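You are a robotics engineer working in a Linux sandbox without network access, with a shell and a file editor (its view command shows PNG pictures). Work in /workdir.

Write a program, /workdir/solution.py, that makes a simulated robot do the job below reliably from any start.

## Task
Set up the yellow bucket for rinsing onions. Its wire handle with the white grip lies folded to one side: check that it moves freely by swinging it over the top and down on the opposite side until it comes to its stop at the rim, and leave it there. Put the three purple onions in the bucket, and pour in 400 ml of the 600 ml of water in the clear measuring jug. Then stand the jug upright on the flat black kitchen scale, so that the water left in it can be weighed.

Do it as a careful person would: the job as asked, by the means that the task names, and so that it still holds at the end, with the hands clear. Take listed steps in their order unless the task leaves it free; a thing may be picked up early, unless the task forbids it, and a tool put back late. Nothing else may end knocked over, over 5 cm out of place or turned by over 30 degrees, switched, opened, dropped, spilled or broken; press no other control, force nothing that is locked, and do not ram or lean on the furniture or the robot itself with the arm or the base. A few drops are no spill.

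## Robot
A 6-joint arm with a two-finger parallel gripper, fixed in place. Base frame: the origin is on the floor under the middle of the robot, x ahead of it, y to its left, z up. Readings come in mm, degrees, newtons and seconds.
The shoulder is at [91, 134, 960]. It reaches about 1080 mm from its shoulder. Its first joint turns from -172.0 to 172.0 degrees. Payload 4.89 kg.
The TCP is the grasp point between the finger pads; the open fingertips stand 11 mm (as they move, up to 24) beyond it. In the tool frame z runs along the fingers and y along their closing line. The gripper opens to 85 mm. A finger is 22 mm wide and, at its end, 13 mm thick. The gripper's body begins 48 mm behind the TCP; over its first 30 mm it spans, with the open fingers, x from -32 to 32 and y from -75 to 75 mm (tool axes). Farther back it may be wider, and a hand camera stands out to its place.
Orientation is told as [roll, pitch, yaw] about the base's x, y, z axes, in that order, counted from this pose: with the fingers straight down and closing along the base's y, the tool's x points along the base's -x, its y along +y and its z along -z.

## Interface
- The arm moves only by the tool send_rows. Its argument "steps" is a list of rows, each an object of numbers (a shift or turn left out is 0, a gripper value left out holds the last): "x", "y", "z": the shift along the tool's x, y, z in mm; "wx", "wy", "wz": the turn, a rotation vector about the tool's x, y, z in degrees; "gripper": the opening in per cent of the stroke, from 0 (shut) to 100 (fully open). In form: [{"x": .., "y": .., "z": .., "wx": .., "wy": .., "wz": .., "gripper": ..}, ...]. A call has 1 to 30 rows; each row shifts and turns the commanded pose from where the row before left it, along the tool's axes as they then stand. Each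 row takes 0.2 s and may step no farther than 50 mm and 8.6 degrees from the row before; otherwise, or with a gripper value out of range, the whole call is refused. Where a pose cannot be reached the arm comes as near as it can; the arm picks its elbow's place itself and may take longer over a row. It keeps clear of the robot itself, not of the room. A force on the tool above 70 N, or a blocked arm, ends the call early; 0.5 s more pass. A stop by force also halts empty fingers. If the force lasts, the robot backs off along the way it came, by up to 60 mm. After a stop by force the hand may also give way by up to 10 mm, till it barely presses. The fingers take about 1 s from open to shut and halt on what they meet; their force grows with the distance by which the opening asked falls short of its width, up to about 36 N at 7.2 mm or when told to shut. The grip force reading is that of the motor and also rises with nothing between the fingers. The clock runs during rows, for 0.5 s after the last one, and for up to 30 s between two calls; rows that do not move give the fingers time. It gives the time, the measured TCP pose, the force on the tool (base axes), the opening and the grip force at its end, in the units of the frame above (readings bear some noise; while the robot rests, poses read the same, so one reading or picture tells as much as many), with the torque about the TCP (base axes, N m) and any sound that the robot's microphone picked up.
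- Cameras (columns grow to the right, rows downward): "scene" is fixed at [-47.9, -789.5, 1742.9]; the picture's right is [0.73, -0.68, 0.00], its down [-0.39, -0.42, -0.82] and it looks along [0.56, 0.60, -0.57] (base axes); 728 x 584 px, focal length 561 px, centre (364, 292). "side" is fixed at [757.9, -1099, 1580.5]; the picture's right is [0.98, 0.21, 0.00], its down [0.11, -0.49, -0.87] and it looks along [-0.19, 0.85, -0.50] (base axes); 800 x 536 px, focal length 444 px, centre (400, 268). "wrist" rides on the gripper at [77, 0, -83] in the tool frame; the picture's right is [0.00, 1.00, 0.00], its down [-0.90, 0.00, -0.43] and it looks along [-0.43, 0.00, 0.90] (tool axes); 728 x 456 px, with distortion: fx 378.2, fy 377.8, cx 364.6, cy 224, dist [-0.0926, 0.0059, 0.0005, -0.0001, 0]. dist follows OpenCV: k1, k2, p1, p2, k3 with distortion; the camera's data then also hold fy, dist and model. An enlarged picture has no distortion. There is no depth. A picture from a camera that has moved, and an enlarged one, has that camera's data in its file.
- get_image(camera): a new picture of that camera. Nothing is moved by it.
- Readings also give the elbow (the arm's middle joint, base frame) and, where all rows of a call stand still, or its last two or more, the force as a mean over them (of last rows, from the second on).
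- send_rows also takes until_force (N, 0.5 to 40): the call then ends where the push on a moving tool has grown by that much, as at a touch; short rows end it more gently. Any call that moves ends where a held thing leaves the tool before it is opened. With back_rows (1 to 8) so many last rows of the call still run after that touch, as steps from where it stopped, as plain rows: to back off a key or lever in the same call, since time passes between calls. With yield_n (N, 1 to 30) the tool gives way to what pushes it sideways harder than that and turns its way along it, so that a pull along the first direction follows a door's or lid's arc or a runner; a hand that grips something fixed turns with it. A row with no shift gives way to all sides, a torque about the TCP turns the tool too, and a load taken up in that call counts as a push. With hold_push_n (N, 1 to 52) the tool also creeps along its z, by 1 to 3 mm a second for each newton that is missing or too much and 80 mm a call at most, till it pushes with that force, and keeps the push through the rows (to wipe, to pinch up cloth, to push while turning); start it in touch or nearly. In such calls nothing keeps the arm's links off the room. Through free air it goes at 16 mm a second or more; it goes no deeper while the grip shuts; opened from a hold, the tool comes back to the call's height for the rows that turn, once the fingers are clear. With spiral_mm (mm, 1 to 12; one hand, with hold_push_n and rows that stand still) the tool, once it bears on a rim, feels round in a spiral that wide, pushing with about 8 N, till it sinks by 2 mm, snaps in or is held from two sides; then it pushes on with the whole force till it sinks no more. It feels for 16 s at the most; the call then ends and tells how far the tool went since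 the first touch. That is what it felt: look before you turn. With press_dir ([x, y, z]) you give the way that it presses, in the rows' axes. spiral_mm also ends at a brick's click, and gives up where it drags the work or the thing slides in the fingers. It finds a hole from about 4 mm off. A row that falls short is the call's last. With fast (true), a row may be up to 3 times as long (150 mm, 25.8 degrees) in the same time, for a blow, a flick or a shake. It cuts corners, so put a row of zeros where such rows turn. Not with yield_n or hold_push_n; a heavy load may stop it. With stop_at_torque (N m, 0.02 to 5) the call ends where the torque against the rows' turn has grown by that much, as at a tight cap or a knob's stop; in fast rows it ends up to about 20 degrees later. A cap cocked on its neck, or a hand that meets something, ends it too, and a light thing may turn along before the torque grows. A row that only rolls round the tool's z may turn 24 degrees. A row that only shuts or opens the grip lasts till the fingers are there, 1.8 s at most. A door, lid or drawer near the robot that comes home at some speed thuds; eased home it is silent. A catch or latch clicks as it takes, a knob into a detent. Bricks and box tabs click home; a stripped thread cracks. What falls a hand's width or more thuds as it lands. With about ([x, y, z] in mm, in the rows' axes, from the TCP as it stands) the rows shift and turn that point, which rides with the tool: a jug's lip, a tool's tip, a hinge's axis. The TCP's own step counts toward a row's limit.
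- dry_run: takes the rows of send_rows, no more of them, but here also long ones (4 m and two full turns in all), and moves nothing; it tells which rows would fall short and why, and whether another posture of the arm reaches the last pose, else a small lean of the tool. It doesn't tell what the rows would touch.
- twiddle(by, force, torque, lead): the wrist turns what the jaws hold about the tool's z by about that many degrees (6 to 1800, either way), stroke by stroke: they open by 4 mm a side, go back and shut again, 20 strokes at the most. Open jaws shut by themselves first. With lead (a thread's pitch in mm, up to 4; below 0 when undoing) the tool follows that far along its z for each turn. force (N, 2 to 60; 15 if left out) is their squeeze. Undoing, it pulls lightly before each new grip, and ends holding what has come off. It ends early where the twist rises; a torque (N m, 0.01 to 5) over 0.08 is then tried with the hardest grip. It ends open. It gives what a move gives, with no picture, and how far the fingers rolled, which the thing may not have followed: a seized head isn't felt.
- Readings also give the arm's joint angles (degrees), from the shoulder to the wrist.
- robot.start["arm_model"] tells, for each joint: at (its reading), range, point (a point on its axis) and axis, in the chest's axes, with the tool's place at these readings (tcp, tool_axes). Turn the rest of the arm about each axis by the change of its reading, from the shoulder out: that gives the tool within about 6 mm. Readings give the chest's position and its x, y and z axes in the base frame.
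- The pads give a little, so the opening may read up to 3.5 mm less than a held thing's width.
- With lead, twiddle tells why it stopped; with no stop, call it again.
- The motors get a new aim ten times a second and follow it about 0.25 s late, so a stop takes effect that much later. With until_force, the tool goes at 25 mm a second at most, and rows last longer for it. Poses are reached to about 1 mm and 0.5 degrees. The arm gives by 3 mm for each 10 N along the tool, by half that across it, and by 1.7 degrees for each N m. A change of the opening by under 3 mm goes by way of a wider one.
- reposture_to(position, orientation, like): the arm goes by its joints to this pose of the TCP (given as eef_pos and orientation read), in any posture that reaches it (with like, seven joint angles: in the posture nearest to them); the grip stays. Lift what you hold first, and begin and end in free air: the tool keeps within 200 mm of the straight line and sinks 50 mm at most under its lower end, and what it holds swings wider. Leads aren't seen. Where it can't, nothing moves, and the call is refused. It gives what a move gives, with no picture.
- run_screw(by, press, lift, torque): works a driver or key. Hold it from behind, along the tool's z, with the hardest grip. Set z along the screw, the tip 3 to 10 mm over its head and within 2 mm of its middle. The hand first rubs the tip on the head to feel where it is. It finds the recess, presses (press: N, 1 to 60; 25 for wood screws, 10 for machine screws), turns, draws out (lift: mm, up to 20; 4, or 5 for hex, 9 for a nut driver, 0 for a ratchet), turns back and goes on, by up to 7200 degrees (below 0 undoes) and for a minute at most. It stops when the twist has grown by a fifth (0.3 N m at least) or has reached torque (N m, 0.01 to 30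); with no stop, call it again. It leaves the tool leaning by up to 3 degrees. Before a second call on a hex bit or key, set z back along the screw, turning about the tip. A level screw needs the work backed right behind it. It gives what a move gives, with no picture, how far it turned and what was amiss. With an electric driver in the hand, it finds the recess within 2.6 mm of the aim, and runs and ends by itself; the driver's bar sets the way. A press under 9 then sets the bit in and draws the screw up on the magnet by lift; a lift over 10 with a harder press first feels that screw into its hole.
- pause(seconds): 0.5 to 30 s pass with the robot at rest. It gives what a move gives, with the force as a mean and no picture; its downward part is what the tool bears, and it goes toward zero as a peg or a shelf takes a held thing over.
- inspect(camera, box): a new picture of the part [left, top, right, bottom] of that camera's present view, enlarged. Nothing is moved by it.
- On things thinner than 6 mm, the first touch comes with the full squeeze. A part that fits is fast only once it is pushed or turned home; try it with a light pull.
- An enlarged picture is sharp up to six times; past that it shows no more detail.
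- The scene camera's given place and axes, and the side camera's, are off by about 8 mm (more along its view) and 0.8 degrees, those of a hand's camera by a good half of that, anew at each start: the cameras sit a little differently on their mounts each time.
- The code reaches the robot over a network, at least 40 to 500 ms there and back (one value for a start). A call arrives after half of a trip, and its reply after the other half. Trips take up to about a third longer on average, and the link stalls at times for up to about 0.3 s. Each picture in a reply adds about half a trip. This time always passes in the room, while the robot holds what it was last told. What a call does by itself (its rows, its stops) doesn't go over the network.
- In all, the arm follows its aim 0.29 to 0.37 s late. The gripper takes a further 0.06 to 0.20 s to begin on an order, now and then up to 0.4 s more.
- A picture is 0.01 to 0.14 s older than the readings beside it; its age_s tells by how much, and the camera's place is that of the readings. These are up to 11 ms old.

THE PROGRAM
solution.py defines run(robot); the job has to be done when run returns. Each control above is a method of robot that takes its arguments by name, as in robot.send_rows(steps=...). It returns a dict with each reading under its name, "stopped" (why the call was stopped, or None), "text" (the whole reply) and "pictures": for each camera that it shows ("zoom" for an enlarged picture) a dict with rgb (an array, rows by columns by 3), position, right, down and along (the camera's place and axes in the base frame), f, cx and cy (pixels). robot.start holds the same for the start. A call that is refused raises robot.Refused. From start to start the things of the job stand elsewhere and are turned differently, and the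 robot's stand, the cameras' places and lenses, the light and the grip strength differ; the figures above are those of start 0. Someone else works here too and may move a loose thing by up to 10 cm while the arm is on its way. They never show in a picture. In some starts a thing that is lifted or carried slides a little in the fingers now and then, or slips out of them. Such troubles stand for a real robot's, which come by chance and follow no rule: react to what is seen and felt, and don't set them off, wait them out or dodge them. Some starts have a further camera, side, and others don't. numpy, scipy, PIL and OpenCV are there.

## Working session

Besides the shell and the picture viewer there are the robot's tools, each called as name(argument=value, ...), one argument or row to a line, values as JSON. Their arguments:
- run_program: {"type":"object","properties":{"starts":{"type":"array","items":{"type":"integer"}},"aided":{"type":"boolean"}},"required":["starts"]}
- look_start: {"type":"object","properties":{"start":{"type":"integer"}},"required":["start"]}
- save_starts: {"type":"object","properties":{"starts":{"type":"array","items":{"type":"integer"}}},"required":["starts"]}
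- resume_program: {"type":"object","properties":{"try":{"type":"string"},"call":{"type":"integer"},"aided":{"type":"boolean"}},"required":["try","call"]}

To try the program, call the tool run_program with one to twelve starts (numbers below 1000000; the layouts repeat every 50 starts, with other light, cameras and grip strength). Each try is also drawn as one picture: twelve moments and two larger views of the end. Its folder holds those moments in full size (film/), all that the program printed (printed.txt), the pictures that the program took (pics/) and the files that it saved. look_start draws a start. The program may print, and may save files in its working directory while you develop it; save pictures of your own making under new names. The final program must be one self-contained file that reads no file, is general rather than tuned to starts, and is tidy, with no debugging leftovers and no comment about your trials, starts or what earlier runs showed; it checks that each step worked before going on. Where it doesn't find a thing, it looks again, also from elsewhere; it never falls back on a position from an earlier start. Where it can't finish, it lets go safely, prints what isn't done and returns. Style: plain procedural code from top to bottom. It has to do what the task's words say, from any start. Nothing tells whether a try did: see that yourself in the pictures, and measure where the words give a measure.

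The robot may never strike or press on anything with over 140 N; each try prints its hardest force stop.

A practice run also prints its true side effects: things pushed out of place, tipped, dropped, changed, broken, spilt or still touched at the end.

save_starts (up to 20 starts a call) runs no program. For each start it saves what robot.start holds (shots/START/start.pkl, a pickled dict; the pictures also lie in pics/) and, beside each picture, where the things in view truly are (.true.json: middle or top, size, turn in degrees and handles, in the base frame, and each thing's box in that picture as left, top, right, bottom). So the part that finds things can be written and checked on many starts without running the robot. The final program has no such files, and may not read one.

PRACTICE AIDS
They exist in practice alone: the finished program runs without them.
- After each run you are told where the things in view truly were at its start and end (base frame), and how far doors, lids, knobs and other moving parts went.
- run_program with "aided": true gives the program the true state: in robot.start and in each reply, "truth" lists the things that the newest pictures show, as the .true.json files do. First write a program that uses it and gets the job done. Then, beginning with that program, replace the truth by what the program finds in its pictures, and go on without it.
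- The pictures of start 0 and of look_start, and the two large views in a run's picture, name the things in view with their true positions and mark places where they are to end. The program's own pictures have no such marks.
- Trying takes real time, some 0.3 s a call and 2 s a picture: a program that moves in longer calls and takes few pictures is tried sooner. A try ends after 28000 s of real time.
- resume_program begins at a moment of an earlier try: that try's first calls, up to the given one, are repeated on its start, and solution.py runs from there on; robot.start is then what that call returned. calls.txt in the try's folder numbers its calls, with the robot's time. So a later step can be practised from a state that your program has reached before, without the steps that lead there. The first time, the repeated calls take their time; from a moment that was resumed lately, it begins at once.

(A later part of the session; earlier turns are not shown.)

```bash
cd /workdir && cat src/10_head.py src/20_arm.py src/30_camera.py
```

```text
"""Set up the bucket for rinsing onions: swing its handle over, put the onions in,
pour 400 ml from the jug and stand the jug on the scale.

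Lengths are in mm, angles in degrees, forces in newtons, places in the base frame.
A pose is (position, axes), with the tool's x, y and z as the columns of axes.
All that is known about the robot and the bench is kept in one dict, s.
"""
import itertools

import cv2
import numpy as np
from scipy.optimize import least_squares
from scipy.spatial import cKDTree
from scipy.spatial.distance import cdist
from scipy.spatial.transform import Rotation

UP = np.array([0.0, 0.0, 1.0])

# The arm and its hand.
BASE = np.array([60.0, 0.0, 960.0])
UPPER_ARM, FOREARM, WRIST_SIDE, WRIST_LINK, HAND = 425.0, 392.0, 134.0, 100.0, 242.1
JOINT_RANGE = np.array([[-165, 165], [-90, 107], [12, 158], [-60, 267], [15, 165], [-171, 171]])
FINGERS_DOWN = np.diag([-1.0, 1.0, -1.0])
OPEN = 85.0
CAMERA_PLACE = np.array([77.0, 0.0, -83.0])

# The part of the bench that the arm can work on.
BENCH_MIDDLE, BENCH_HALF = np.array([730.0, -150.0]), np.array([360.0, 560.0])

# Two rounds of places (x, y, z, facing, lean) from which the hand's camera sees all of it.
ROUNDS = (((580, -360, 1290, 80, 10), (470, -150, 1390, 0, 0), (630, 40, 1330, -90, 0),
           (690, -170, 1250, -160, -10), (560, -330, 1250, -20, 5)),
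          ((540, -480, 1270, -40, 10), (740, -230, 1250, 30, 20), (700, 20, 1290, 0, 15),
           (480, 120, 1390, 40, 0), (480, -100, 1330, -120, -10)))

# The bucket, measured from the middle of its foot.
BUCKET_HEIGHT, BUCKET_FOOT, BUCKET_RIM = 266.0, 100.0, 138.0
BUCKET_OUTLINE = np.array([(3, 103), (60, 109), (120, 116), (180, 123), (248, 138), (264, 138)], float)
SPOUT_JUT, SPOUT_SPREAD = 8.0, 14.0
HINGE_HEIGHT, GRIP_PLACE, GRIP_RADIUS = 246.0, np.array([146.0, 239.0]), 9.0

# The way of the fingertip that carries the handle's wire: its angle from upright, its distance
# from the middle of the hinge, the fingers' opening, and the lean that they should have.
SWING = np.array([(52, 160, 85, 36), (76, 157, 85, 44), (104, 157, 85, 44), (104, 137, 85, 44),
                  (90, 134, 85, 44), (76, 136, 85, 44), (56, 137, 85, 44), (36, 137, 56, 38),
                  (20, 135, 30, 30), (4, 127, 18, 16), (-12, 127, 18, 0), (-38, 127, 18, -18),
                  (-56, 133, 56, -31), (-76, 141, 85, -44), (-89, 141, 85, -44), (-91, 158, 85, -44),
                  (-76, 160, 85, -44), (-52, 162, 85, -36)], float)
BESIDE, UNDER, LIFTED, OVER, DOWN, CLEAR = 2, 3, 6, 11, 14, 17

# The jug, measured from the middle of its foot.
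JUG_HEIGHT, JUG_FOOT, JUG_RIM, JUG_LIP = 146.0, 52.0, 60.0, 71.0
JUG_RING, JUG_RING_HEIGHT, JUG_WATER, JUG_WATER_HEIGHT = 40.0, 23.0, 53.0, 79.0
JUG_REST, JUG_REST_HEIGHT, JUG_BAR, JUG_TAPER = 51.0, 30.0, 95.0, 2.3

# The fingers span the jug's handle, from its back to the inside of the rim, well above the water.
# The span narrows towards the top, so the fingers' gap tells how far the jug has slid down.
HOLD_OUT, HOLD_HEIGHT, HOLD_WIDTH, SLIDE_PER_GAP = 79.5, 116.0, 49.0, 15.0

# The scale; its pan lies off its middle, away from the display.
SCALE_HALF, SCALE_HEIGHT, PAN_OFFSET, DISPLAY_OFFSET = np.array([108.0, 84.0]), 19.0, 19.0, 85.0

ONIONS, ONION_RADIUS = 3, 30.0
POUR_ML = 400.0
ENTRY_TILT, FIRST_TILT, LAST_TILT, ML_PER_DEGREE = 36, 56, 78, 27.0
ML_PER_NEWTON = 1000.0 / 9.81


class Unfinished(Exception):
    """The job cannot be carried on; the message says why."""


# ---------------------------------------------------------------- geometry of the arm

def unit(v):
    return np.asarray(v, float) / np.linalg.norm(v)


def heading(angle):
    return np.array([np.cos(np.radians(angle)), np.sin(np.radians(angle)), 0.0])


def bearing(v):
    return float(np.degrees(np.arctan2(v[1], v[0])))


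def wrapped(angle):
    return (angle + 180.0) % 360.0 - 180.0


def flat_distance(a, b):
    return float(np.hypot(a[0] - b[0], a[1] - b[1]))


def about_x(angle):
    c, n = np.cos(np.radians(angle)), np.sin(np.radians(angle))
    return np.array([[1, 0, 0], [0, c, -n], [0, n, c]])


def about_y(angle):
    c, n = np.cos(np.radians(angle)), np.sin(np.radians(angle))
    return np.array([[c, 0, n], [0, 1, 0], [-n, 0, c]])


def about_z(angle):
    c, n = np.cos(np.radians(angle)), np.sin(np.radians(angle))
    return np.array([[c, -n, 0], [n, c, 0], [0, 0, 1]])


def turn_between(axes, other):
    """The rotation vector, in degrees and in the first axes, that leads to the other."""
    return np.degrees(Rotation.from_matrix(axes.T @ other).as_rotvec())


def hand_axes(facing, lean=0.0):
    """Fingers down, leaning towards the bearing `facing`, the way that the camera looks."""
    return about_z(facing) @ about_y(-lean) @ FINGERS_DOWN


def forward(q):
    """The tool's pose and the corners of the arm at the joint angles q."""
    turn = about_z(q[0])
    side = turn[:, 1]
    shoulder = BASE + 138.0 * side
    elbow = shoulder + UPPER_ARM * (turn @ about_y(q[1]))[:, 2]
    inner_elbow = elbow - 131.0 * side
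    wrist = inner_elbow + FOREARM * (turn @ about_y(q[1] + q[2]))[:, 2]
    outer_wrist = wrist + 127.0 * side
    link = turn @ about_y(q[1] + q[2] - q[3])
    root = outer_wrist + WRIST_LINK * link[:, 0]
    axes = link @ about_x(90.0 - q[4]) @ about_z(-q[5]) @ FINGERS_DOWN
    corners = np.array([shoulder, elbow, inner_elbow, wrist, outer_wrist, root])
    return root + HAND * axes[:, 2], axes, corners


def inverse(position, axes):
    """The joint angles for a pose, elbow up, or None where it is not well within reach."""
    root = position - HAND * axes[:, 2] - BASE
    away = np.hypot(root[0], root[1])
    if away < 2 * WRIST_SIDE:
        return None
    first = bearing(root) - np.degrees(np.arcsin(WRIST_SIDE / away))
    hand = about_z(-first) @ axes @ FINGERS_DOWN
    pitch = np.degrees(np.arctan2(hand[0, 2], hand[2, 2]))
    sway = -np.degrees(np.arcsin(np.clip(hand[1, 2], -1, 1)))
    roll = -bearing((about_y(pitch) @ about_x(sway)).T @ hand[:, 0])
    x, _, z = about_z(-first) @ root - WRIST_LINK * about_y(pitch)[:, 0]
    cosine = (x * x + z * z - UPPER_ARM ** 2 - FOREARM ** 2) / (2 * UPPER_ARM * FOREARM)
    if abs(cosine) > 1:
        return None
    bend = np.arccos(cosine)
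    lift = np.arctan2(x, z) - np.arctan2(FOREARM * np.sin(bend), UPPER_ARM + FOREARM * cosine)
    lift, bend = np.degrees([lift, bend])
    q = np.array([first, lift, bend, lift + bend - pitch, 90.0 - sway, roll])
    return q if np.all((q > JOINT_RANGE[:, 0]) & (q < JOINT_RANGE[:, 1])) and hand_clears_forearm(q) else None


def joint_path(poses):
    """The joint angles along poses, or None if the arm cannot run through them in one go."""
    path = []
    for pose in poses:
        q = inverse(pose[0], pose[1])
        if q is None or (path and abs(q[5] - path[-1][5]) > 120):
            return None
        path.append(q)


# ---------------------------------------------------------------- room around the arm

def hand_balls(opening, pads):
    """Balls (x, y, z, radius) in the tool frame that stand for the hand and its camera."""
    balls = [(0, 0, z, 40) for z in (-200, -160, -125, -88)]
    balls += [(82, 0, -96, 23), (55, 0, -114, 12), (-43, 0, -86, 17), (-43, 0, -110, 17)]
    for side in (-1, 1):
        pad = opening / 2 + 7
        balls += [(x, side * pad, z, 8) for x in (-5, 5) for z in (8, -4, -16) if pads]
        balls += [(0, side * (pad + 8), -40, 20), (0, side * (pad / 2 + 32), -62, 20),
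                  (0, side * 56, -85, 20)]
    return np.array(balls, float)


def hand_clears_forearm(q):
    """Whether the hand keeps off the forearm, which it can reach only with the wrist folded far back."""
    if 60 < q[3] < 200:
        return True
    (position, axes, corners), hand = forward(q), hand_balls(OPEN, True)
    gaps = cdist(position + hand[:, :3] @ axes.T, np.linspace(corners[2], corners[3], 25)) - hand[:, 3:]
    return gaps.min() > 54


def body_balls(q, opening, pads):
    """Middles and radii of the balls that stand for the whole arm at the joint angles q."""
    position, axes, corners = forward(q)
    links = ((0, 1, 7, 62), (1, 2, 3, 64), (2, 3, 8, 50), (3, 4, 4, 48), (4, 5, 4, 48))
    middles = [np.linspace(corners[a], corners[b], count) for a, b, count, _ in links]
    radii = [np.full(count, radius) for _, _, count, radius in links]
    hand = hand_balls(opening, pads)
    return np.vstack(middles + [position + hand[:, :3] @ axes.T]), np.concatenate(radii + [hand[:, 3]])


def gap_to_bucket(points, bucket):
    """How far points are from the bucket's wall, its rim and the folded handle."""
    local = points - bucket['foot']
    section = np.stack([np.hypot(local[:, 0], local[:, 1]), local[:, 2]], 1)
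    foot, top = np.array([BUCKET_FOOT - 3, 0]), np.array([BUCKET_RIM - 8, BUCKET_HEIGHT - 3])
    along = np.clip((section - foot) @ (top - foot) / np.sum((top - foot) ** 2), 0, 1)
    wall = np.linalg.norm(section - foot - along[:, None] * (top - foot), axis=1) - 3
    rim = np.linalg.norm(section - [BUCKET_RIM, BUCKET_HEIGHT - 16], axis=1) - 16
    return np.minimum(wall, rim)


def gap_to_post(points, foot, radius, height):
    """How far points are from an upright cylinder."""
    local = points - foot
    out, above = np.hypot(local[:, 0], local[:, 1]) - radius, local[:, 2] - height
    return np.hypot(np.maximum(out, 0), np.maximum(above, 0)) + np.minimum(np.maximum(out, above), 0)


def clearance(s, q, opening=OPEN, ignore=None, pads=True):
    """The least gap between the arm, with what it holds, and the things on the bench."""
    middles, radii = body_balls(q, opening, pads)
    if s['held'] is not None:
        position, axes, _ = forward(q)
        middles = np.vstack([middles, position + s['held'][:, :3] @ axes.T])
        radii = np.concatenate([radii, s['held'][:, 3]])
    gaps = [np.full(len(radii), 200.0)]
    if s['bucket']:
        gaps.append(gap_to_bucket(middles, s['bucket']))
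    if s['jug'] and s['jug'] is not ignore:
        foot, facing = s['jug']['foot'], s['jug']['facing']
        if facing is None:
            gaps.append(gap_to_post(middles, foot, JUG_BAR + 8, JUG_HEIGHT))
        else:
            for out, radius in ((0, JUG_RIM), (JUG_BAR - 14, 24), (20 - JUG_LIP, 20)):
                gaps.append(gap_to_post(middles, foot + out * heading(facing), radius, JUG_HEIGHT))
    for onion in s['onions']:
        if onion is not ignore:
            gaps.append(np.linalg.norm(middles - onion, axis=1) - ONION_RADIUS - 4)
    if s['clutter'] is not None:
        gaps.append(s['clutter'].query(middles, distance_upper_bound=200)[0])
    return float(np.min(np.array(gaps) - radii))


# ---------------------------------------------------------------- moving

def measured_pose(s):
    reading = s['reading']
    turn = Rotation.from_euler('xyz', reading['orientation'], degrees=True).as_matrix()
    return np.array(reading['eef_pos'], float), turn @ FINGERS_DOWN


def measured_joints(s):
    return np.delete(np.array(s['reading']['joint angles'], float), 2)


def finger_gap(s):
    return s['reading']['gripper_width']


def follow(s, poses, **options):
    """Run through poses, one row each; a third entry is the opening. False if cut short."""
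    position, axes = measured_pose(s)
    for first in range(0, len(poses), 30):
        rows = []
        for pose in poses[first:first + 30]:
            step = np.concatenate([axes.T @ (pose[0] - position), turn_between(axes, pose[1])])
            rows.append(dict(zip(('x', 'y', 'z', 'wx', 'wy', 'wz'), step.tolist())))
            if len(pose) > 2:
                rows[-1]['gripper'] = float(np.clip(100.0 * pose[2] / OPEN, 0, 100))
            position, axes = pose[:2]
        s['reading'] = s['robot'].send_rows(steps=rows, **options)
        if s['reading']['stopped'] or np.linalg.norm(measured_pose(s)[0] - position) > 12:
            return False
    return True


def paced(pose_at, step, turn):
    """Rows along pose_at(0..1) that set off and end softly, each within step and turn."""
    shares = np.linspace(0, 1, 41)
    poses = [pose_at(share) for share in shares]
    lengths = [max(np.linalg.norm(b[0] - a[0]) / step, np.linalg.norm(turn_between(a[1], b[1])) / turn, 1e-6)
               for a, b in zip(poses, poses[1:])]
    done = np.concatenate([[0], np.cumsum(lengths)])
    for count in itertools.count(1):
        speeds = np.minimum(1, np.minimum(np.arange(1, count + 1), np.arange(count, 0, -1)) / 3)
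        if speeds.sum() >= done[-1]:
            marks = np.cumsum(speeds) / speeds.sum() * done[-1]
            return [pose_at(share) for share in np.interp(marks, done, shares)]


def straight(start, end):
    """The straight way between two poses, as a function of the share that is covered."""
    turn = np.radians(turn_between(start[1], end[1]))
    return lambda share: (start[0] + share * (end[0] - start[0]),
                          start[1] @ Rotation.from_rotvec(share * turn).as_matrix())


def move(s, position, axes=None, step=30.0, turn=6.0, **options):
    """Go straight to a pose. False if cut short."""
    start = measured_pose(s)
    end = (position, start[1] if axes is None else axes)
    return follow(s, paced(straight(start, end), step, turn), **options)


def set_fingers(s, opening):
    follow(s, [(*measured_pose(s), opening)])


def rest(s, seconds):
    """Stand still and give the mean force on the tool."""
    s['reading'] = s['robot'].pause(seconds=seconds)
    return np.array(s['reading']['mean force'])


def raised(s, q, height):
    """Joint angles with the fingers down at a height over the bench, above q or nearer in."""
    position = forward(q)[0]
    out = heading(bearing(position - BASE))
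    for pull in range(0, 400, 20):
        place = np.array([position[0], position[1], s['bench'] + height]) - pull * out
        above = inverse(place, hand_axes(q[0]))
        if above is not None:
            return np.append(above[:5], q[5])
    return q


def travel(s, position, axes, step=44.0, turn=7.5):
    """Go to a pose by the joints, over the top of what is in the way. False if cut short."""
    start, end = measured_joints(s), inverse(position, axes)
    if end is None:
        raise Unfinished('a place that the hand has to go to is out of reach')
    routes = [[start, end]]
    for height in (250, 340, 420):
        first, last = raised(s, start, height), raised(s, end, height)
        routes += [[start, last, end], [start, first, end], [start, first, last, end]]
    wanted = min(30.0, clearance(s, start) - 2, clearance(s, end) - 2)
    lowest = min(measured_pose(s)[0][2], position[2]) - 10
    best, best_gap = routes[0], -np.inf
    for route in routes:
        samples = np.vstack([np.linspace(a, b, 4 + int(np.abs(b - a) @ [1, 1, 0.7, 0.4, 0.4, 0.2]))
                             for a, b in zip(route, route[1:])])
        if min(forward(q)[0][2] for q in samples) < lowest:
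            continue
        gap = min(clearance(s, q) for q in samples)
        if gap > best_gap:
            best, best_gap = route, gap
        if gap >= wanted:
            break
    poses = []
    for a, b in zip(best, best[1:]):
        poses += paced(lambda share: forward(a + share * (b - a))[:2], step, turn)
    return follow(s, poses[:-1] + [(position, axes)])


def rise(s, height=360.0):
    """Lift the hand, as straight as the arm's reach allows, to a height over the bench."""
    position, axes = measured_pose(s)
    inwards = -heading(bearing(position - BASE))
    for lift in np.arange(s['bench'] + height - position[2], 0, -20):
        for pull in (0.0, 0.15, 0.3):
            goal = position + lift * (UP + pull * inwards)
            if inverse(goal, axes) is not None:
                return move(s, goal, step=20)
    return True


# ---------------------------------------------------------------- the hand's camera

def mounted(picture, mount):
    """A picture with its camera's pose corrected by the mount's shift and turn."""
    axes = np.stack([picture['right'], picture['down'], picture['along']], 1)
    return {'raw': picture, 'rgb': picture['rgb'], 'hidden': np.zeros(picture['rgb'].shape[:2], bool),
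            'place': picture['position'] + axes @ mount[:3],
            'axes': axes @ Rotation.from_rotvec(np.radians(mount[3:6])).as_matrix(),
            'focal': np.array([picture['f'], picture.get('fy', picture['f'])]),
            'centre': np.array([picture['cx'], picture['cy']]) - 0.5,
            'dist': picture.get('dist', np.zeros(5))}


def distorted(view, xy):
    k1, k2, p1, p2, k3 = view['dist']
    x, y = xy[:, 0], xy[:, 1]
    r2 = x * x + y * y
    scale = 1 + r2 * (k1 + r2 * (k2 + r2 * k3))
    return np.stack([x * scale + 2 * p1 * x * y + p2 * (r2 + 2 * x * x),
                     y * scale + 2 * p2 * x * y + p1 * (r2 + 2 * y * y)], 1)


def project(view, points):
    """The pixels of points; those behind the camera or far to its side land off the picture."""
    local = (np.reshape(points, (-1, 3)) - view['place']) @ view['axes']
    xy = local[:, :2] / np.maximum(local[:, 2:], 1e-3)
    beside = np.hypot(xy[:, 0], xy[:, 1]) > 1.5
    xy[beside] = 0
    pixels = view['centre'] + view['focal'] * distorted(view, xy)
    pixels[beside] = -1000
    return pixels.reshape(np.shape(points)[:-1] + (2,))


def in_picture(view, pixels):
    """Which pixels are clear of the picture's edges and of what the hand holds."""
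    inside = np.all((pixels > 2) & (pixels < np.array(view['rgb'].shape[1::-1]) - 3), axis=-1)
    columns, rows = np.moveaxis(pixels * inside[..., None], -1, 0).astype(int)
    return inside & ~view['hidden'][rows, columns]


def in_sight(view, points):
    """Which points the picture shows, clear of the fingers too."""
    pixels = project(view, points)
    x, y = np.moveaxis((pixels - view['centre']) / view['focal'], -1, 0)
    return in_picture(view, pixels) & ((y < 0.16) | (np.abs(x) < 0.3))


def rays(view, pixels):
    seen = (np.reshape(pixels, (-1, 2)) - view['centre']) / view['focal']
    xy = seen.copy()
    for _ in range(10):
        xy += seen - distorted(view, xy)
    directions = np.column_stack([xy, np.ones(len(xy))]) @ view['axes'].T
    return directions / np.linalg.norm(directions, axis=1, keepdims=True)


def on_level(view, pixels, height):
    """Where the rays of pixels meet the level plane at a height."""
    directions = rays(view, pixels)
    return view['place'] + directions * (height - view['place'][2]) / np.minimum(directions[:, 2:], -1e-3)


def sample(image, pixels, outside=0.0):
    """The image's values at pixels, given as an array of rows by columns by 2."""
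    maps = np.asarray(pixels, np.float32)
    return cv2.remap(image, maps[..., 0], maps[..., 1], cv2.INTER_LINEAR, borderValue=(outside,) * 4)


def hidden_by(view, pose, balls):
    """The mask of the pixels that balls, given in the tool frame, may cover."""
    rows, columns = view['hidden'].shape
    pixels = np.dstack(np.meshgrid(np.arange(2, columns, 4), np.arange(2, rows, 4)))
    middles = pose[0] + balls[:, :3] @ pose[1].T - view['place']
    misses = np.linalg.norm(np.cross(rays(view, pixels)[:, None], middles), axis=2) - balls[:, 3]
    coarse = (misses.min(axis=1) < 8).reshape(pixels.shape[:2])
    return cv2.resize(coarse.astype(np.uint8), (columns, rows)) > 0


def look(s):
    """A view from the resting hand, with the part marked that a held thing hides."""
    rest(s, 0.5)
    view = mounted(s['robot'].get_image(camera='wrist')['pictures']['wrist'], s['mount'])
    if s['held'] is not None:
        view['hidden'] = hidden_by(view, measured_pose(s), s['held'])
    return view


def viewpoint(target, facing, slant, distance):
    """The pose whose camera sees a target, clear of the fingers, on a line `slant` from plumb."""
    axes = hand_axes(facing, slant - 16.0)
    sight = about_z(facing) @ about_y(-slant) @ -UP
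    return target - distance * sight - axes @ CAMERA_PLACE, axes


def go_to_view(s, target, facing, slant, distance, leeway=45):
    """Go to the free viewpoint that is most like the one asked for. False if there is none."""
    changes = itertools.product(range(-leeway, leeway + 1, 15), (0, -10, 10, 20, 30), (1, 0.88, 1.15, 0.76))
    for turn, more, scale in sorted(changes, key=lambda c: 20 * abs(c[0]) / leeway + abs(c[1]) + 80 * abs(c[2] - 1)):
        pose = viewpoint(target, facing + turn, slant + more, distance * scale)
        q = inverse(*pose)
        if q is not None and clearance(s, q) > 35:
            return travel(s, *pose)
    return False


def hand_facing(s):
    return bearing(-measured_pose(s)[1][:, 0])
```

```bash
cd /workdir && cat src/35_bench.py src/40_things.py
```

```text
# ---------------------------------------------------------------- the bench

def level_grid(middle, half, step, height):
    """Points of a level square, as an array of rows (along y) by columns (along x) by 3."""
    x, y = np.meshgrid(*(np.arange(m - h, m + h + 1e-6, step) for m, h in zip(middle[:2], half)))
    return np.dstack([x, y, np.full(x.shape, height)])


def tints(rgb, wood):
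    """How much redder, and how much yellower, than the bench's wood each pixel is."""
    logs = np.log(np.asarray(rgb, np.float32) + 4) - np.log(wood + 4).astype(np.float32)
    return logs[..., 0] - logs[..., 1], logs[..., 1] - logs[..., 2]


def is_wood(rgb, wood):
    red, yellow = tints(rgb, wood)
    return (red > -0.045) & (red < 0.16) & (yellow > -0.06) & (yellow < 0.2) & (rgb[..., 1] > 0.45 * wood[1])


def wood_colour(views):
    """The commonest bright colour in the middle of the bench; it is the white balance for all that follows."""
    points = level_grid(BENCH_MIDDLE, 0.6 * BENCH_HALF, 4.0, BASE[2] - 60)
    pixels = np.vstack([sample(view['rgb'], project(view, points))[in_sight(view, points)] for view in views]).astype(float)
    pixels = pixels[pixels[:, 1] > 0.6 * np.percentile(pixels[:, 1], 75)]
    return np.median(pixels[np.hypot(*tints(pixels, np.median(pixels, axis=0))) < 0.15], axis=0)


def grain(view, points, wood):
    """The wood's grain as the view shows it at points of a grid, and where wood is shown."""
    rgb = sample(view['rgb'], project(view, points))
    shade = np.log(rgb.sum(axis=2, dtype=np.float32) + 10)
    shown = is_wood(cv2.blur(rgb, (5, 5)), wood).astype(np.uint8)
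    shown = cv2.morphologyEx(shown, cv2.MORPH_CLOSE, np.ones((13, 13)))
    return cv2.GaussianBlur(shade, (0, 0), 1.2) - cv2.GaussianBlur(shade, (0, 0), 6), shown


def peak_offset(before, top, after):
    return 0.5 * (before - after) / (before + after - 2 * top - 1e-9)


def grain_matches(views, wood, height, reach):
    """Rows (view, other view, pixel, other pixel) for patches of grain that two views share."""
    points, half = level_grid(BENCH_MIDDLE, BENCH_HALF, 1.0, height), 16
    grains = [grain(view, points, wood) for view in views]
    edge, matches = half + reach + 1, []
    for i, j in itertools.combinations(range(len(views)), 2):
        shared = cv2.erode(grains[i][1] & grains[j][1], np.ones((45, 45)))
        shared[:edge] = shared[-edge:] = shared[:, :edge] = shared[:, -edge:] = 0
        corners = cv2.goodFeaturesToTrack(grains[i][0], 60, 0.005, 22, mask=shared, blockSize=11)
        for u, v in [] if corners is None else corners[:, 0].astype(int):
            patch = grains[i][0][v - half:v + half + 1, u - half:u + half + 1]
            area = grains[j][0][v - edge + 1:v + edge, u - edge + 1:u + edge]
            scores = cv2.matchTemplate(area, patch, cv2.TM_CCOEFF_NORMED)
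            _, top, _, (a, b) = cv2.minMaxLoc(scores)
            if top > 0.75 and 0 < a < 2 * reach and 0 < b < 2 * reach:
                shift = [a - reach + peak_offset(*scores[b, a - 1:a + 2]),
                         b - reach + peak_offset(*scores[b - 1:b + 2, a]), 0]
                matches.append([i, j, *project(views[i], points[v, u]), *project(views[j], points[v, u] + shift)])
    return np.array(matches).reshape(-1, 6)


def calibrate(s, views):
    """Find the bench's height and how the camera sits on its mount. False if too little is seen."""
    s['wood'] = wood_colour(views)
    pictures = [view['raw'] for view in views]
    guess = np.append(np.zeros(6), BASE[2] - 60)

    def misses(values, matches):
        ends = np.zeros((2, len(matches), 3))
        for number, picture in enumerate(pictures):
            view = mounted(picture, values[:6])
            for end in (0, 1):
                rows = matches[:, end] == number
                ends[end, rows] = on_level(view, matches[rows, 2 + 2 * end:4 + 2 * end], values[6])
        return np.append((ends[0] - ends[1])[:, :2], (values - guess) / [5, 5, 5, 0.5, 0.5, 0.5, 20])

    values = guess
    for reach in (30, 6):
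        matches = grain_matches([mounted(p, values[:6]) for p in pictures], s['wood'], values[6], reach)
        if len(matches) < 25:
            return False
        for spread in (5, 0.5):
            values = least_squares(misses, values, loss='cauchy', f_scale=spread, args=(matches,)).x
    s['mount'], s['bench'] = values[:6], values[6]
    return np.median(np.abs(misses(values, matches))) < 0.8


# ---------------------------------------------------------------- seeing the bucket

def yellow_mask(s, view):
    rgb = cv2.GaussianBlur(view['rgb'].astype(np.float32), (0, 0), 0.8)
    red, yellow = tints(rgb, s['wood'])
    strong = rgb[..., 1] - rgb[..., 2] * s['wood'][1] / s['wood'][2] > 22
    return cv2.morphologyEx(((yellow > 0.26) & (red < 0.4) & strong).astype(np.uint8), cv2.MORPH_OPEN, np.ones((3, 3)))


def outline_rays(s, views):
    """Origins and directions of the rays along the outlines of large yellow patches."""
    origins, directions = [np.zeros((0, 3))], [np.zeros((0, 3))]
    for view in views:
        for contour in cv2.findContours(yellow_mask(s, view), cv2.RETR_EXTERNAL, cv2.CHAIN_APPROX_NONE)[0]:
            pixels = contour[::3, 0].astype(float)
            pixels = pixels[in_picture(view, pixels)]
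            if cv2.contourArea(contour) > 5000:
                directions.append(rays(view, pixels))
                origins.append(np.tile(view['place'], (len(pixels), 1)))
    return np.vstack(origins), np.vstack(directions)


def outline_misses(s, outline, middle, spout=None):
    """By how much each ray passes outside a bucket that stands at a place."""
    origins, directions = outline
    heights, radii = BUCKET_OUTLINE.T
    lengths = (s['bench'] + heights[:, None] - origins[:, 2]) / np.minimum(directions[:, 2], -1e-3)
    x, y = (origins[:, i] + lengths * directions[:, i] - middle[i] for i in (0, 1))
    misses = np.hypot(x, y) - radii[:, None]
    if spout is not None:
        aside = wrapped(np.degrees(np.arctan2(y[-1], x[-1])) - spout)
        misses[-1] -= SPOUT_JUT * np.exp(-(aside / SPOUT_SPREAD) ** 2)
    return misses.min(axis=0) * np.abs(directions[:, 2])


def agreement(misses, spread=1.5):
    return np.sum(np.exp(-0.5 * (misses / spread) ** 2))


def fit_bucket(s, outline, near, spout=None):
    """The foot of the bucket that fits the outline, looked for near a place; or None.

    Rays well inside the bucket's shape do not count against it: they edge what is in front of it.
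    """
    fits = []
    for spreads in ((8, 4, 2), (2,)):
        middle = near[:2]
        for spread in spreads:
            middle = least_squares(lambda m: outline_misses(s, outline, m, spout), middle,
                                   loss='arctan', f_scale=spread, x_scale=0.01).x
        fits.append((middle, outline_misses(s, outline, middle, spout)))
    middle, misses = max(fits, key=lambda fit: agreement(fit[1]))
    return np.append(middle, s['bench']) if agreement(misses) > max(40, 0.45 * np.sum(misses > -4)) else None


def see_bucket(s, views):
    """The bucket's foot and the bearing of its spout; None for what the views do not show."""
    outline = outline_rays(s, views)
    if len(outline[0]) < 80:
        return None, None
    sparse = tuple(part[::len(part) // 80] for part in outline)
    places = level_grid(BENCH_MIDDLE, BENCH_HALF, 18.0, 0).reshape(-1, 3)
    misses = [outline_misses(s, sparse, place) for place in places]
    foot = fit_bucket(s, outline, places[np.argmax([agreement(m, 9) - 0.5 * np.sum(m > 18) for m in misses])])
    if foot is None:
        return None, None
    spout = max(range(0, 360, 3), key=lambda angle: agreement(outline_misses(s, outline, foot, angle)))
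    if agreement(outline_misses(s, outline, foot, spout)) < agreement(outline_misses(s, outline, foot)) + 8:
        return foot, None
    *middle, spout = least_squares(lambda v: outline_misses(s, outline, v[:2], v[2]), [*foot[:2], spout],
                                   loss='arctan', f_scale=2).x
    return np.append(middle, s['bench']), spout


def grip_middle(bucket, facing):
    return bucket['foot'] + GRIP_PLACE[0] * heading(facing) + GRIP_PLACE[1] * UP


def see_grip(s, view, facing):
    """Whether the white grip lies at the rim, on the side of the bucket with a given bearing."""
    middle, hinge = grip_middle(s['bucket'], facing), heading(facing + 90)
    across = unit(np.cross(hinge, view['place'] - middle))
    across *= np.sign(across @ (heading(facing) - UP))
    along, out = np.meshgrid(np.arange(-36, 37, 3.0), np.arange(-8, 26, 1.0))
    points = middle + along[..., None] * hinge + out[..., None] * across
    rgb = sample(view['rgb'], project(view, points))
    red, yellow = tints(rgb, s['wood'])
    white = (np.abs(red + 0.06) < 0.08) & (yellow < -0.05) & (yellow > -0.3) & (rgb[..., 1] > 0.5 * s['wood'][1])
    shares = white.mean(axis=1)
    return max(shares[row - 3:row].min() - shares[row + 6:row + 10].mean() for row in range(10, 23)) > 0.45


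def see_bare_wall(s, view, facing):
    """Whether a view from outside shows only the bucket's yellow wall where the grip would lie."""
    middle = grip_middle(s['bucket'], facing)
    points = middle + 3 * heading(facing) + np.arange(-30, 31, 3)[None, :, None] * heading(facing + 90)
    outside = unit(view['place'] - middle) @ heading(facing) > 0.15
    return outside and sample(yellow_mask(s, view), project(view, points)).mean() > 0.8


def see_free_mouth(s, view):
    """Whether a view from above shows no wire or grip across the bucket's mouth."""
    points = level_grid(s['bucket']['foot'], (BUCKET_RIM, BUCKET_RIM), 1.0, s['bench'] + BUCKET_HEIGHT)
    mouth = in_sight(view, points) & (np.linalg.norm((points - s['bucket']['foot'])[..., :2], axis=2) < BUCKET_RIM - 20)
    rgb = sample(view['rgb'], project(view, points))
    pale = (tints(rgb, s['wood'])[1] < 0.15) & (rgb[..., 1] > 0.4 * s['wood'][1])
    return mouth.mean() > 0.3 and pale[mouth].mean() < 0.005


# ---------------------------------------------------------------- seeing the onions

def onion_discs(s, view, points, in_bucket=False):
    """The points of a flat grid at which the view shows the middle of an onion.

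    Onions are reddish discs of the right size, and much of each is purple, save in the bucket's yellow light.
    """
    red, yellow = tints(cv2.GaussianBlur(view['rgb'], (0, 0), 1.0), s['wood'])
    if in_bucket:
        reddish = purple = (red > 0.1) & (red - yellow / 2 > 0.17)
    else:
        reddish, purple = (red > 0.17) & (yellow < -0.04), yellow < -0.17 - 0.12 * red
    pixels, step = project(view, points), np.linalg.norm(points[0, 1] - points[0, 0])
    mask, purple = (sample(part.astype(np.uint8), pixels) for part in (reddish, purple))
    mask = cv2.morphologyEx(mask, cv2.MORPH_CLOSE, np.ones((5, 5)))
    for contour in cv2.findContours(mask, cv2.RETR_CCOMP, cv2.CHAIN_APPROX_SIMPLE)[0]:
        if cv2.contourArea(contour) * step ** 2 < 600:
            cv2.drawContours(mask, [contour], 0, 1, cv2.FILLED)
    depth, onions = cv2.distanceTransform(mask, cv2.DIST_L2, 5) * step, []
    while depth.max() > 0.65 * ONION_RADIUS:
        radius, peak = depth.max(), points[np.unravel_index(depth.argmax(), depth.shape)]
        away = np.linalg.norm(points - peak, axis=2)
        if radius < 1.3 * ONION_RADIUS and purple[away < radius].mean() > 0.3:
            onions.append(points[(away < radius + 4) & (depth > radius / 2)].mean(axis=0))
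        depth[away < (1.2 if in_bucket else 1.5) * radius] = 0
    return onions


def see_onions(s, view):
    """The onions that lie on the bench, outside the bucket."""
    onions = onion_discs(s, view, level_grid(BENCH_MIDDLE, BENCH_HALF, 1.5, s['bench'] + ONION_RADIUS))
    return [onion for onion in onions if not s['bucket'] or flat_distance(onion, s['bucket']['foot']) > BUCKET_FOOT]


def see_onions_in_bucket(s, view):
    floor = level_grid(s['bucket']['foot'], (BUCKET_RIM, BUCKET_RIM), 1.5, s['bench'] + ONION_RADIUS + 4)
    return onion_discs(s, view, floor, in_bucket=True)


def see_onion_at(s, view, place):
    """The middle of the onion that lies near a place, measured across the line of sight; or None."""
    sight = unit(place - view['place'])
    right, offsets = unit(np.cross(view['axes'][:, 1], sight)), np.arange(-70, 70, 1.0)
    points = place + offsets[None, :, None] * right + offsets[:, None, None] * np.cross(sight, right)
    near = [onion for onion in onion_discs(s, view, points) if np.linalg.norm(onion - place) < 15]
    return np.append(near[0][:2], place[2]) if near else None


# ---------------------------------------------------------------- seeing the jug

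def on_rings(values, radius, width, step):
    """For each point of a grid, the mean of the values on a circle around it."""
    count = np.ceil((radius + width) / step)
    away = np.hypot(*np.mgrid[-count:count + 1, -count:count + 1]) * step
    kernel = np.clip((width / 2 - np.abs(away - radius)) / step + 0.5, 0, 1)
    return cv2.filter2D(values.astype(np.float32), -1, kernel / kernel.sum(), borderType=cv2.BORDER_CONSTANT)


def dark_lines(view, points, step):
    """How much each point of a level grid looks like part of a fine dark line."""
    shade = np.log(sample(view['rgb'], project(view, points)).sum(axis=2, dtype=np.float32) + 10)
    return in_sight(view, points) * np.clip(cv2.GaussianBlur(shade, (0, 0), 3 / step) - shade, -0.06, 0.06)


def see_jug(s, views, middle=BENCH_MIDDLE, half=BENCH_HALF, least=0.034, step=1.5):
    """The foot of the full jug, or None.

    It is known by the dark ring in its bottom, and by the dark edge and the greyness of its water.
    """
    floor = level_grid(middle, half, step, s['bench'])
    ring, water = floor + JUG_RING_HEIGHT * UP, floor + JUG_WATER_HEIGHT * UP
    ring_lines, water_lines = (sum(dark_lines(view, points, step) for view in views) for points in (ring, water))
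    grey, seen = 0, 0
    for view in views:
        shown = in_sight(view, water)
        grey += shown * np.clip(-sum(tints(sample(view['rgb'], project(view, water)), s['wood'])), -0.05, 0.25)
        seen += shown
    marks = (on_rings(ring_lines, JUG_RING, 1.6, step), on_rings(water_lines, JUG_WATER - 1.5, 1.6, step),
             on_rings(grey, JUG_WATER - 3, 4, step) - on_rings(grey, JUG_WATER + 4, 4, step))
    scores = np.cbrt(np.prod(np.maximum(marks, 0), axis=0)) / np.sqrt(np.maximum(on_rings(seen, JUG_WATER, 4, step), 0.3))
    return floor[np.unravel_index(scores.argmax(), scores.shape)] if scores.max() > least else None


def handle_scores(s, view, foot):
    """For each whole bearing, how much the view looks as if the jug's handle stuck out there.

    The clear plastic shows as a bar that is greyer than wood, and lighter than dark things.
    """
    rgb = cv2.GaussianBlur(view['rgb'].astype(np.float32), (0, 0), 1.5)
    outs, tangents = (np.array([heading(angle + turn) for angle in range(360)]) for turn in (0, 90))
    line = foot + np.arange(66, 99, 2)[:, None, None] * outs + (JUG_HEIGHT - 14) * UP
    strips = np.array([sample(rgb, project(view, line + aside * tangents)) for aside in (-16, -6, 0, 6, 16)])
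    shown = in_sight(view, line - 16 * tangents) & in_sight(view, line + 16 * tangents)
    greyness, lightness = -sum(tints(strips, s['wood'])), np.log(strips[..., 1] + 4)
    dark = np.all(strips[[0, 4], ..., 1] < 0.55 * s['wood'][1], axis=0)
    marks = np.where(dark, lightness / 2.5, greyness)
    contrast = np.minimum(marks[1:3].mean(axis=0) - marks[0], marks[2:4].mean(axis=0) - marks[4])
    return np.mean(shown * np.clip(contrast, -0.02, 0.06), axis=0)


def best_bearing(scores):
    """The bearing at which the scores peak, or None if no peak stands out."""
    aside = wrapped(np.arange(360) - scores.argmax())
    if scores.max() < max(0.015, 2 * scores[np.abs(aside) > 20].max()):
        return None
    weights = np.maximum(scores - scores.max() / 2, 0) * (np.abs(aside) < 12)
    return float(wrapped(scores.argmax() + np.average(aside, weights=weights)))


# ---------------------------------------------------------------- seeing the scale

def oblong_kernel(half, angle, step):
    offsets = np.arange(-np.ceil(160 / step), np.ceil(160 / step) + 1) * step
    x, y = np.meshgrid(offsets, offsets)
    along, across = (np.abs(x * way[0] + y * way[1]) for way in (heading(angle), heading(angle + 90)))
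    return np.clip(np.minimum(half[0] - along, half[1] - across) / step + 0.5, 0, 1).astype(np.float32)


def wood_and_darkest(s, views, points):
    """At which points some view shows wood, and how dark against wood the darkest view shows them."""
    wood, darkest = np.zeros(points.shape[:2], np.float32), np.full(points.shape[:2], np.inf)
    for view in views:
        rgb, shown = sample(cv2.blur(view['rgb'], (3, 3)), project(view, points)), in_sight(view, points)
        wood = np.maximum(wood, shown & (sum(tints(rgb, s['wood'])) > -0.08) & (rgb[..., 0] > 0.5 * s['wood'][0]))
        darkest = np.where(shown, np.minimum(darkest, rgb.max(axis=2) / s['wood'].max()), darkest)
    return wood, darkest


def see_scale(s, views, step=4.0):
    """The middle of the scale's pan and the way to its display, or None for both.

    The scale is a black oblong with wood around it.
    """
    points = level_grid(BENCH_MIDDLE, BENCH_HALF + 150, step, s['bench'] + SCALE_HEIGHT)
    wood, darkest = wood_and_darkest(s, views, points)
    black, best = ((darkest < 0.45) & (wood == 0)).astype(np.float32), (0.0, None, None)
    for angle in range(0, 180, 5):
        body = oblong_kernel(SCALE_HALF, angle, step)
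        border = oblong_kernel(SCALE_HALF + 14, angle, step) - body
        scores = (cv2.filter2D(black - 3 * wood, -1, body / body.sum(), borderType=cv2.BORDER_CONSTANT)
                  + cv2.filter2D(wood - black, -1, border / border.sum(), borderType=cv2.BORDER_CONSTANT))
        if scores.max() > best[0]:
            best = (scores.max(), points[np.unravel_index(scores.argmax(), scores.shape)], heading(angle))
    score, centre, way = best
    if score < 0.9:
        return None, None
    along, across = (points - centre) @ way, (points - centre) @ np.cross(UP, way)
    lit = np.isfinite(darkest) & (darkest > 0.55) & (np.abs(across) < 30) & (np.abs(np.abs(along) - DISPLAY_OFFSET) < 12)
    way = way if np.sum(np.sign(along[lit])) >= 0 else -way
    return centre - PAN_OFFSET * way, way


def see_scale_in_place(s, view):
    """Whether a view, of a part of the scale at least, shows its edges where they were."""
    middle, way = s['pan'] + PAN_OFFSET * s['display'], s['display']
    points = level_grid(middle, (170, 170), 2.0, middle[2])
    wood, darkest = wood_and_darkest(s, [view], points)
    outside = np.max(np.abs((points - middle) @ np.stack([way, np.cross(UP, way)], 1)) - SCALE_HALF, axis=2)
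    inner, outer = (np.isfinite(darkest) & (outside > least) & (outside < least + 15) for least in (-27, 12))
    return min(inner.sum(), outer.sum()) > 200 and max(wood[inner].mean(), np.mean(darkest[outer] < 0.45)) < 0.06


def see_jug_on_pan(s, view, step=1.5):
    """Whether a view from above shows the jug's water, a bluish disc, upon the scale's pan."""
    points = level_grid(s['pan'], (90, 90), step, s['pan'][2] + JUG_REST_HEIGHT)
    blue = -tints(sample(view['rgb'], project(view, points)), s['wood'])[0]
    scores = on_rings(blue, JUG_REST - 4, 5, step) - on_rings(blue, JUG_REST + 5, 5, step)
    return scores[np.linalg.norm((points - s['pan'])[..., :2], axis=2) < 28].max() > 0.05


# ---------------------------------------------------------------- seeing what else stands there

def see_clutter(s, views, step=12.0):
    """Points that fill what else stands near the onions: the room through which no view shows wood."""
    floor = level_grid(BENCH_MIDDLE, BENCH_HALF + [40, 150], step, s['bench'])
    points = floor + np.arange(4, 290, step)[:, None, None, None] * UP
    free, seen = np.zeros((2, *points.shape[:3]), int)
    for view in views:
        wood = cv2.erode(is_wood(cv2.blur(view['rgb'], (5, 5)), s['wood']).astype(np.float32), np.ones((3, 3)))
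        free += (sample(wood, project(view, points.reshape(-1, floor.shape[1], 3))) > 0.5).reshape(free.shape)
        seen += in_sight(view, points)
    top = cv2.morphologyEx((2 * free[0] > np.maximum(seen[0], 2)).astype(np.uint8), cv2.MORPH_OPEN, np.ones((3, 3)))
    cv2.fillConvexPoly(top, cv2.convexHull(cv2.findNonZero(top)), 1)
    filled = np.logical_and.accumulate((free == 0) & (seen > 0), axis=0) & (cv2.erode(top, np.ones((3, 3))) > 0)

    def away(place):
        return np.linalg.norm((floor - place)[..., :2], axis=2)

    to_onion = np.min([away(onion) for onion in s['onions']], axis=0)
    filled &= (to_onion > ONION_RADIUS + 14) & (to_onion < 250) & (away(s['pan']) > 160)
    filled &= (away(s['bucket']['foot']) > BUCKET_RIM + 50) & (away(s['jug']['foot']) > JUG_BAR + 15)
    return cKDTree(points[filled]) if filled.any() else None
```

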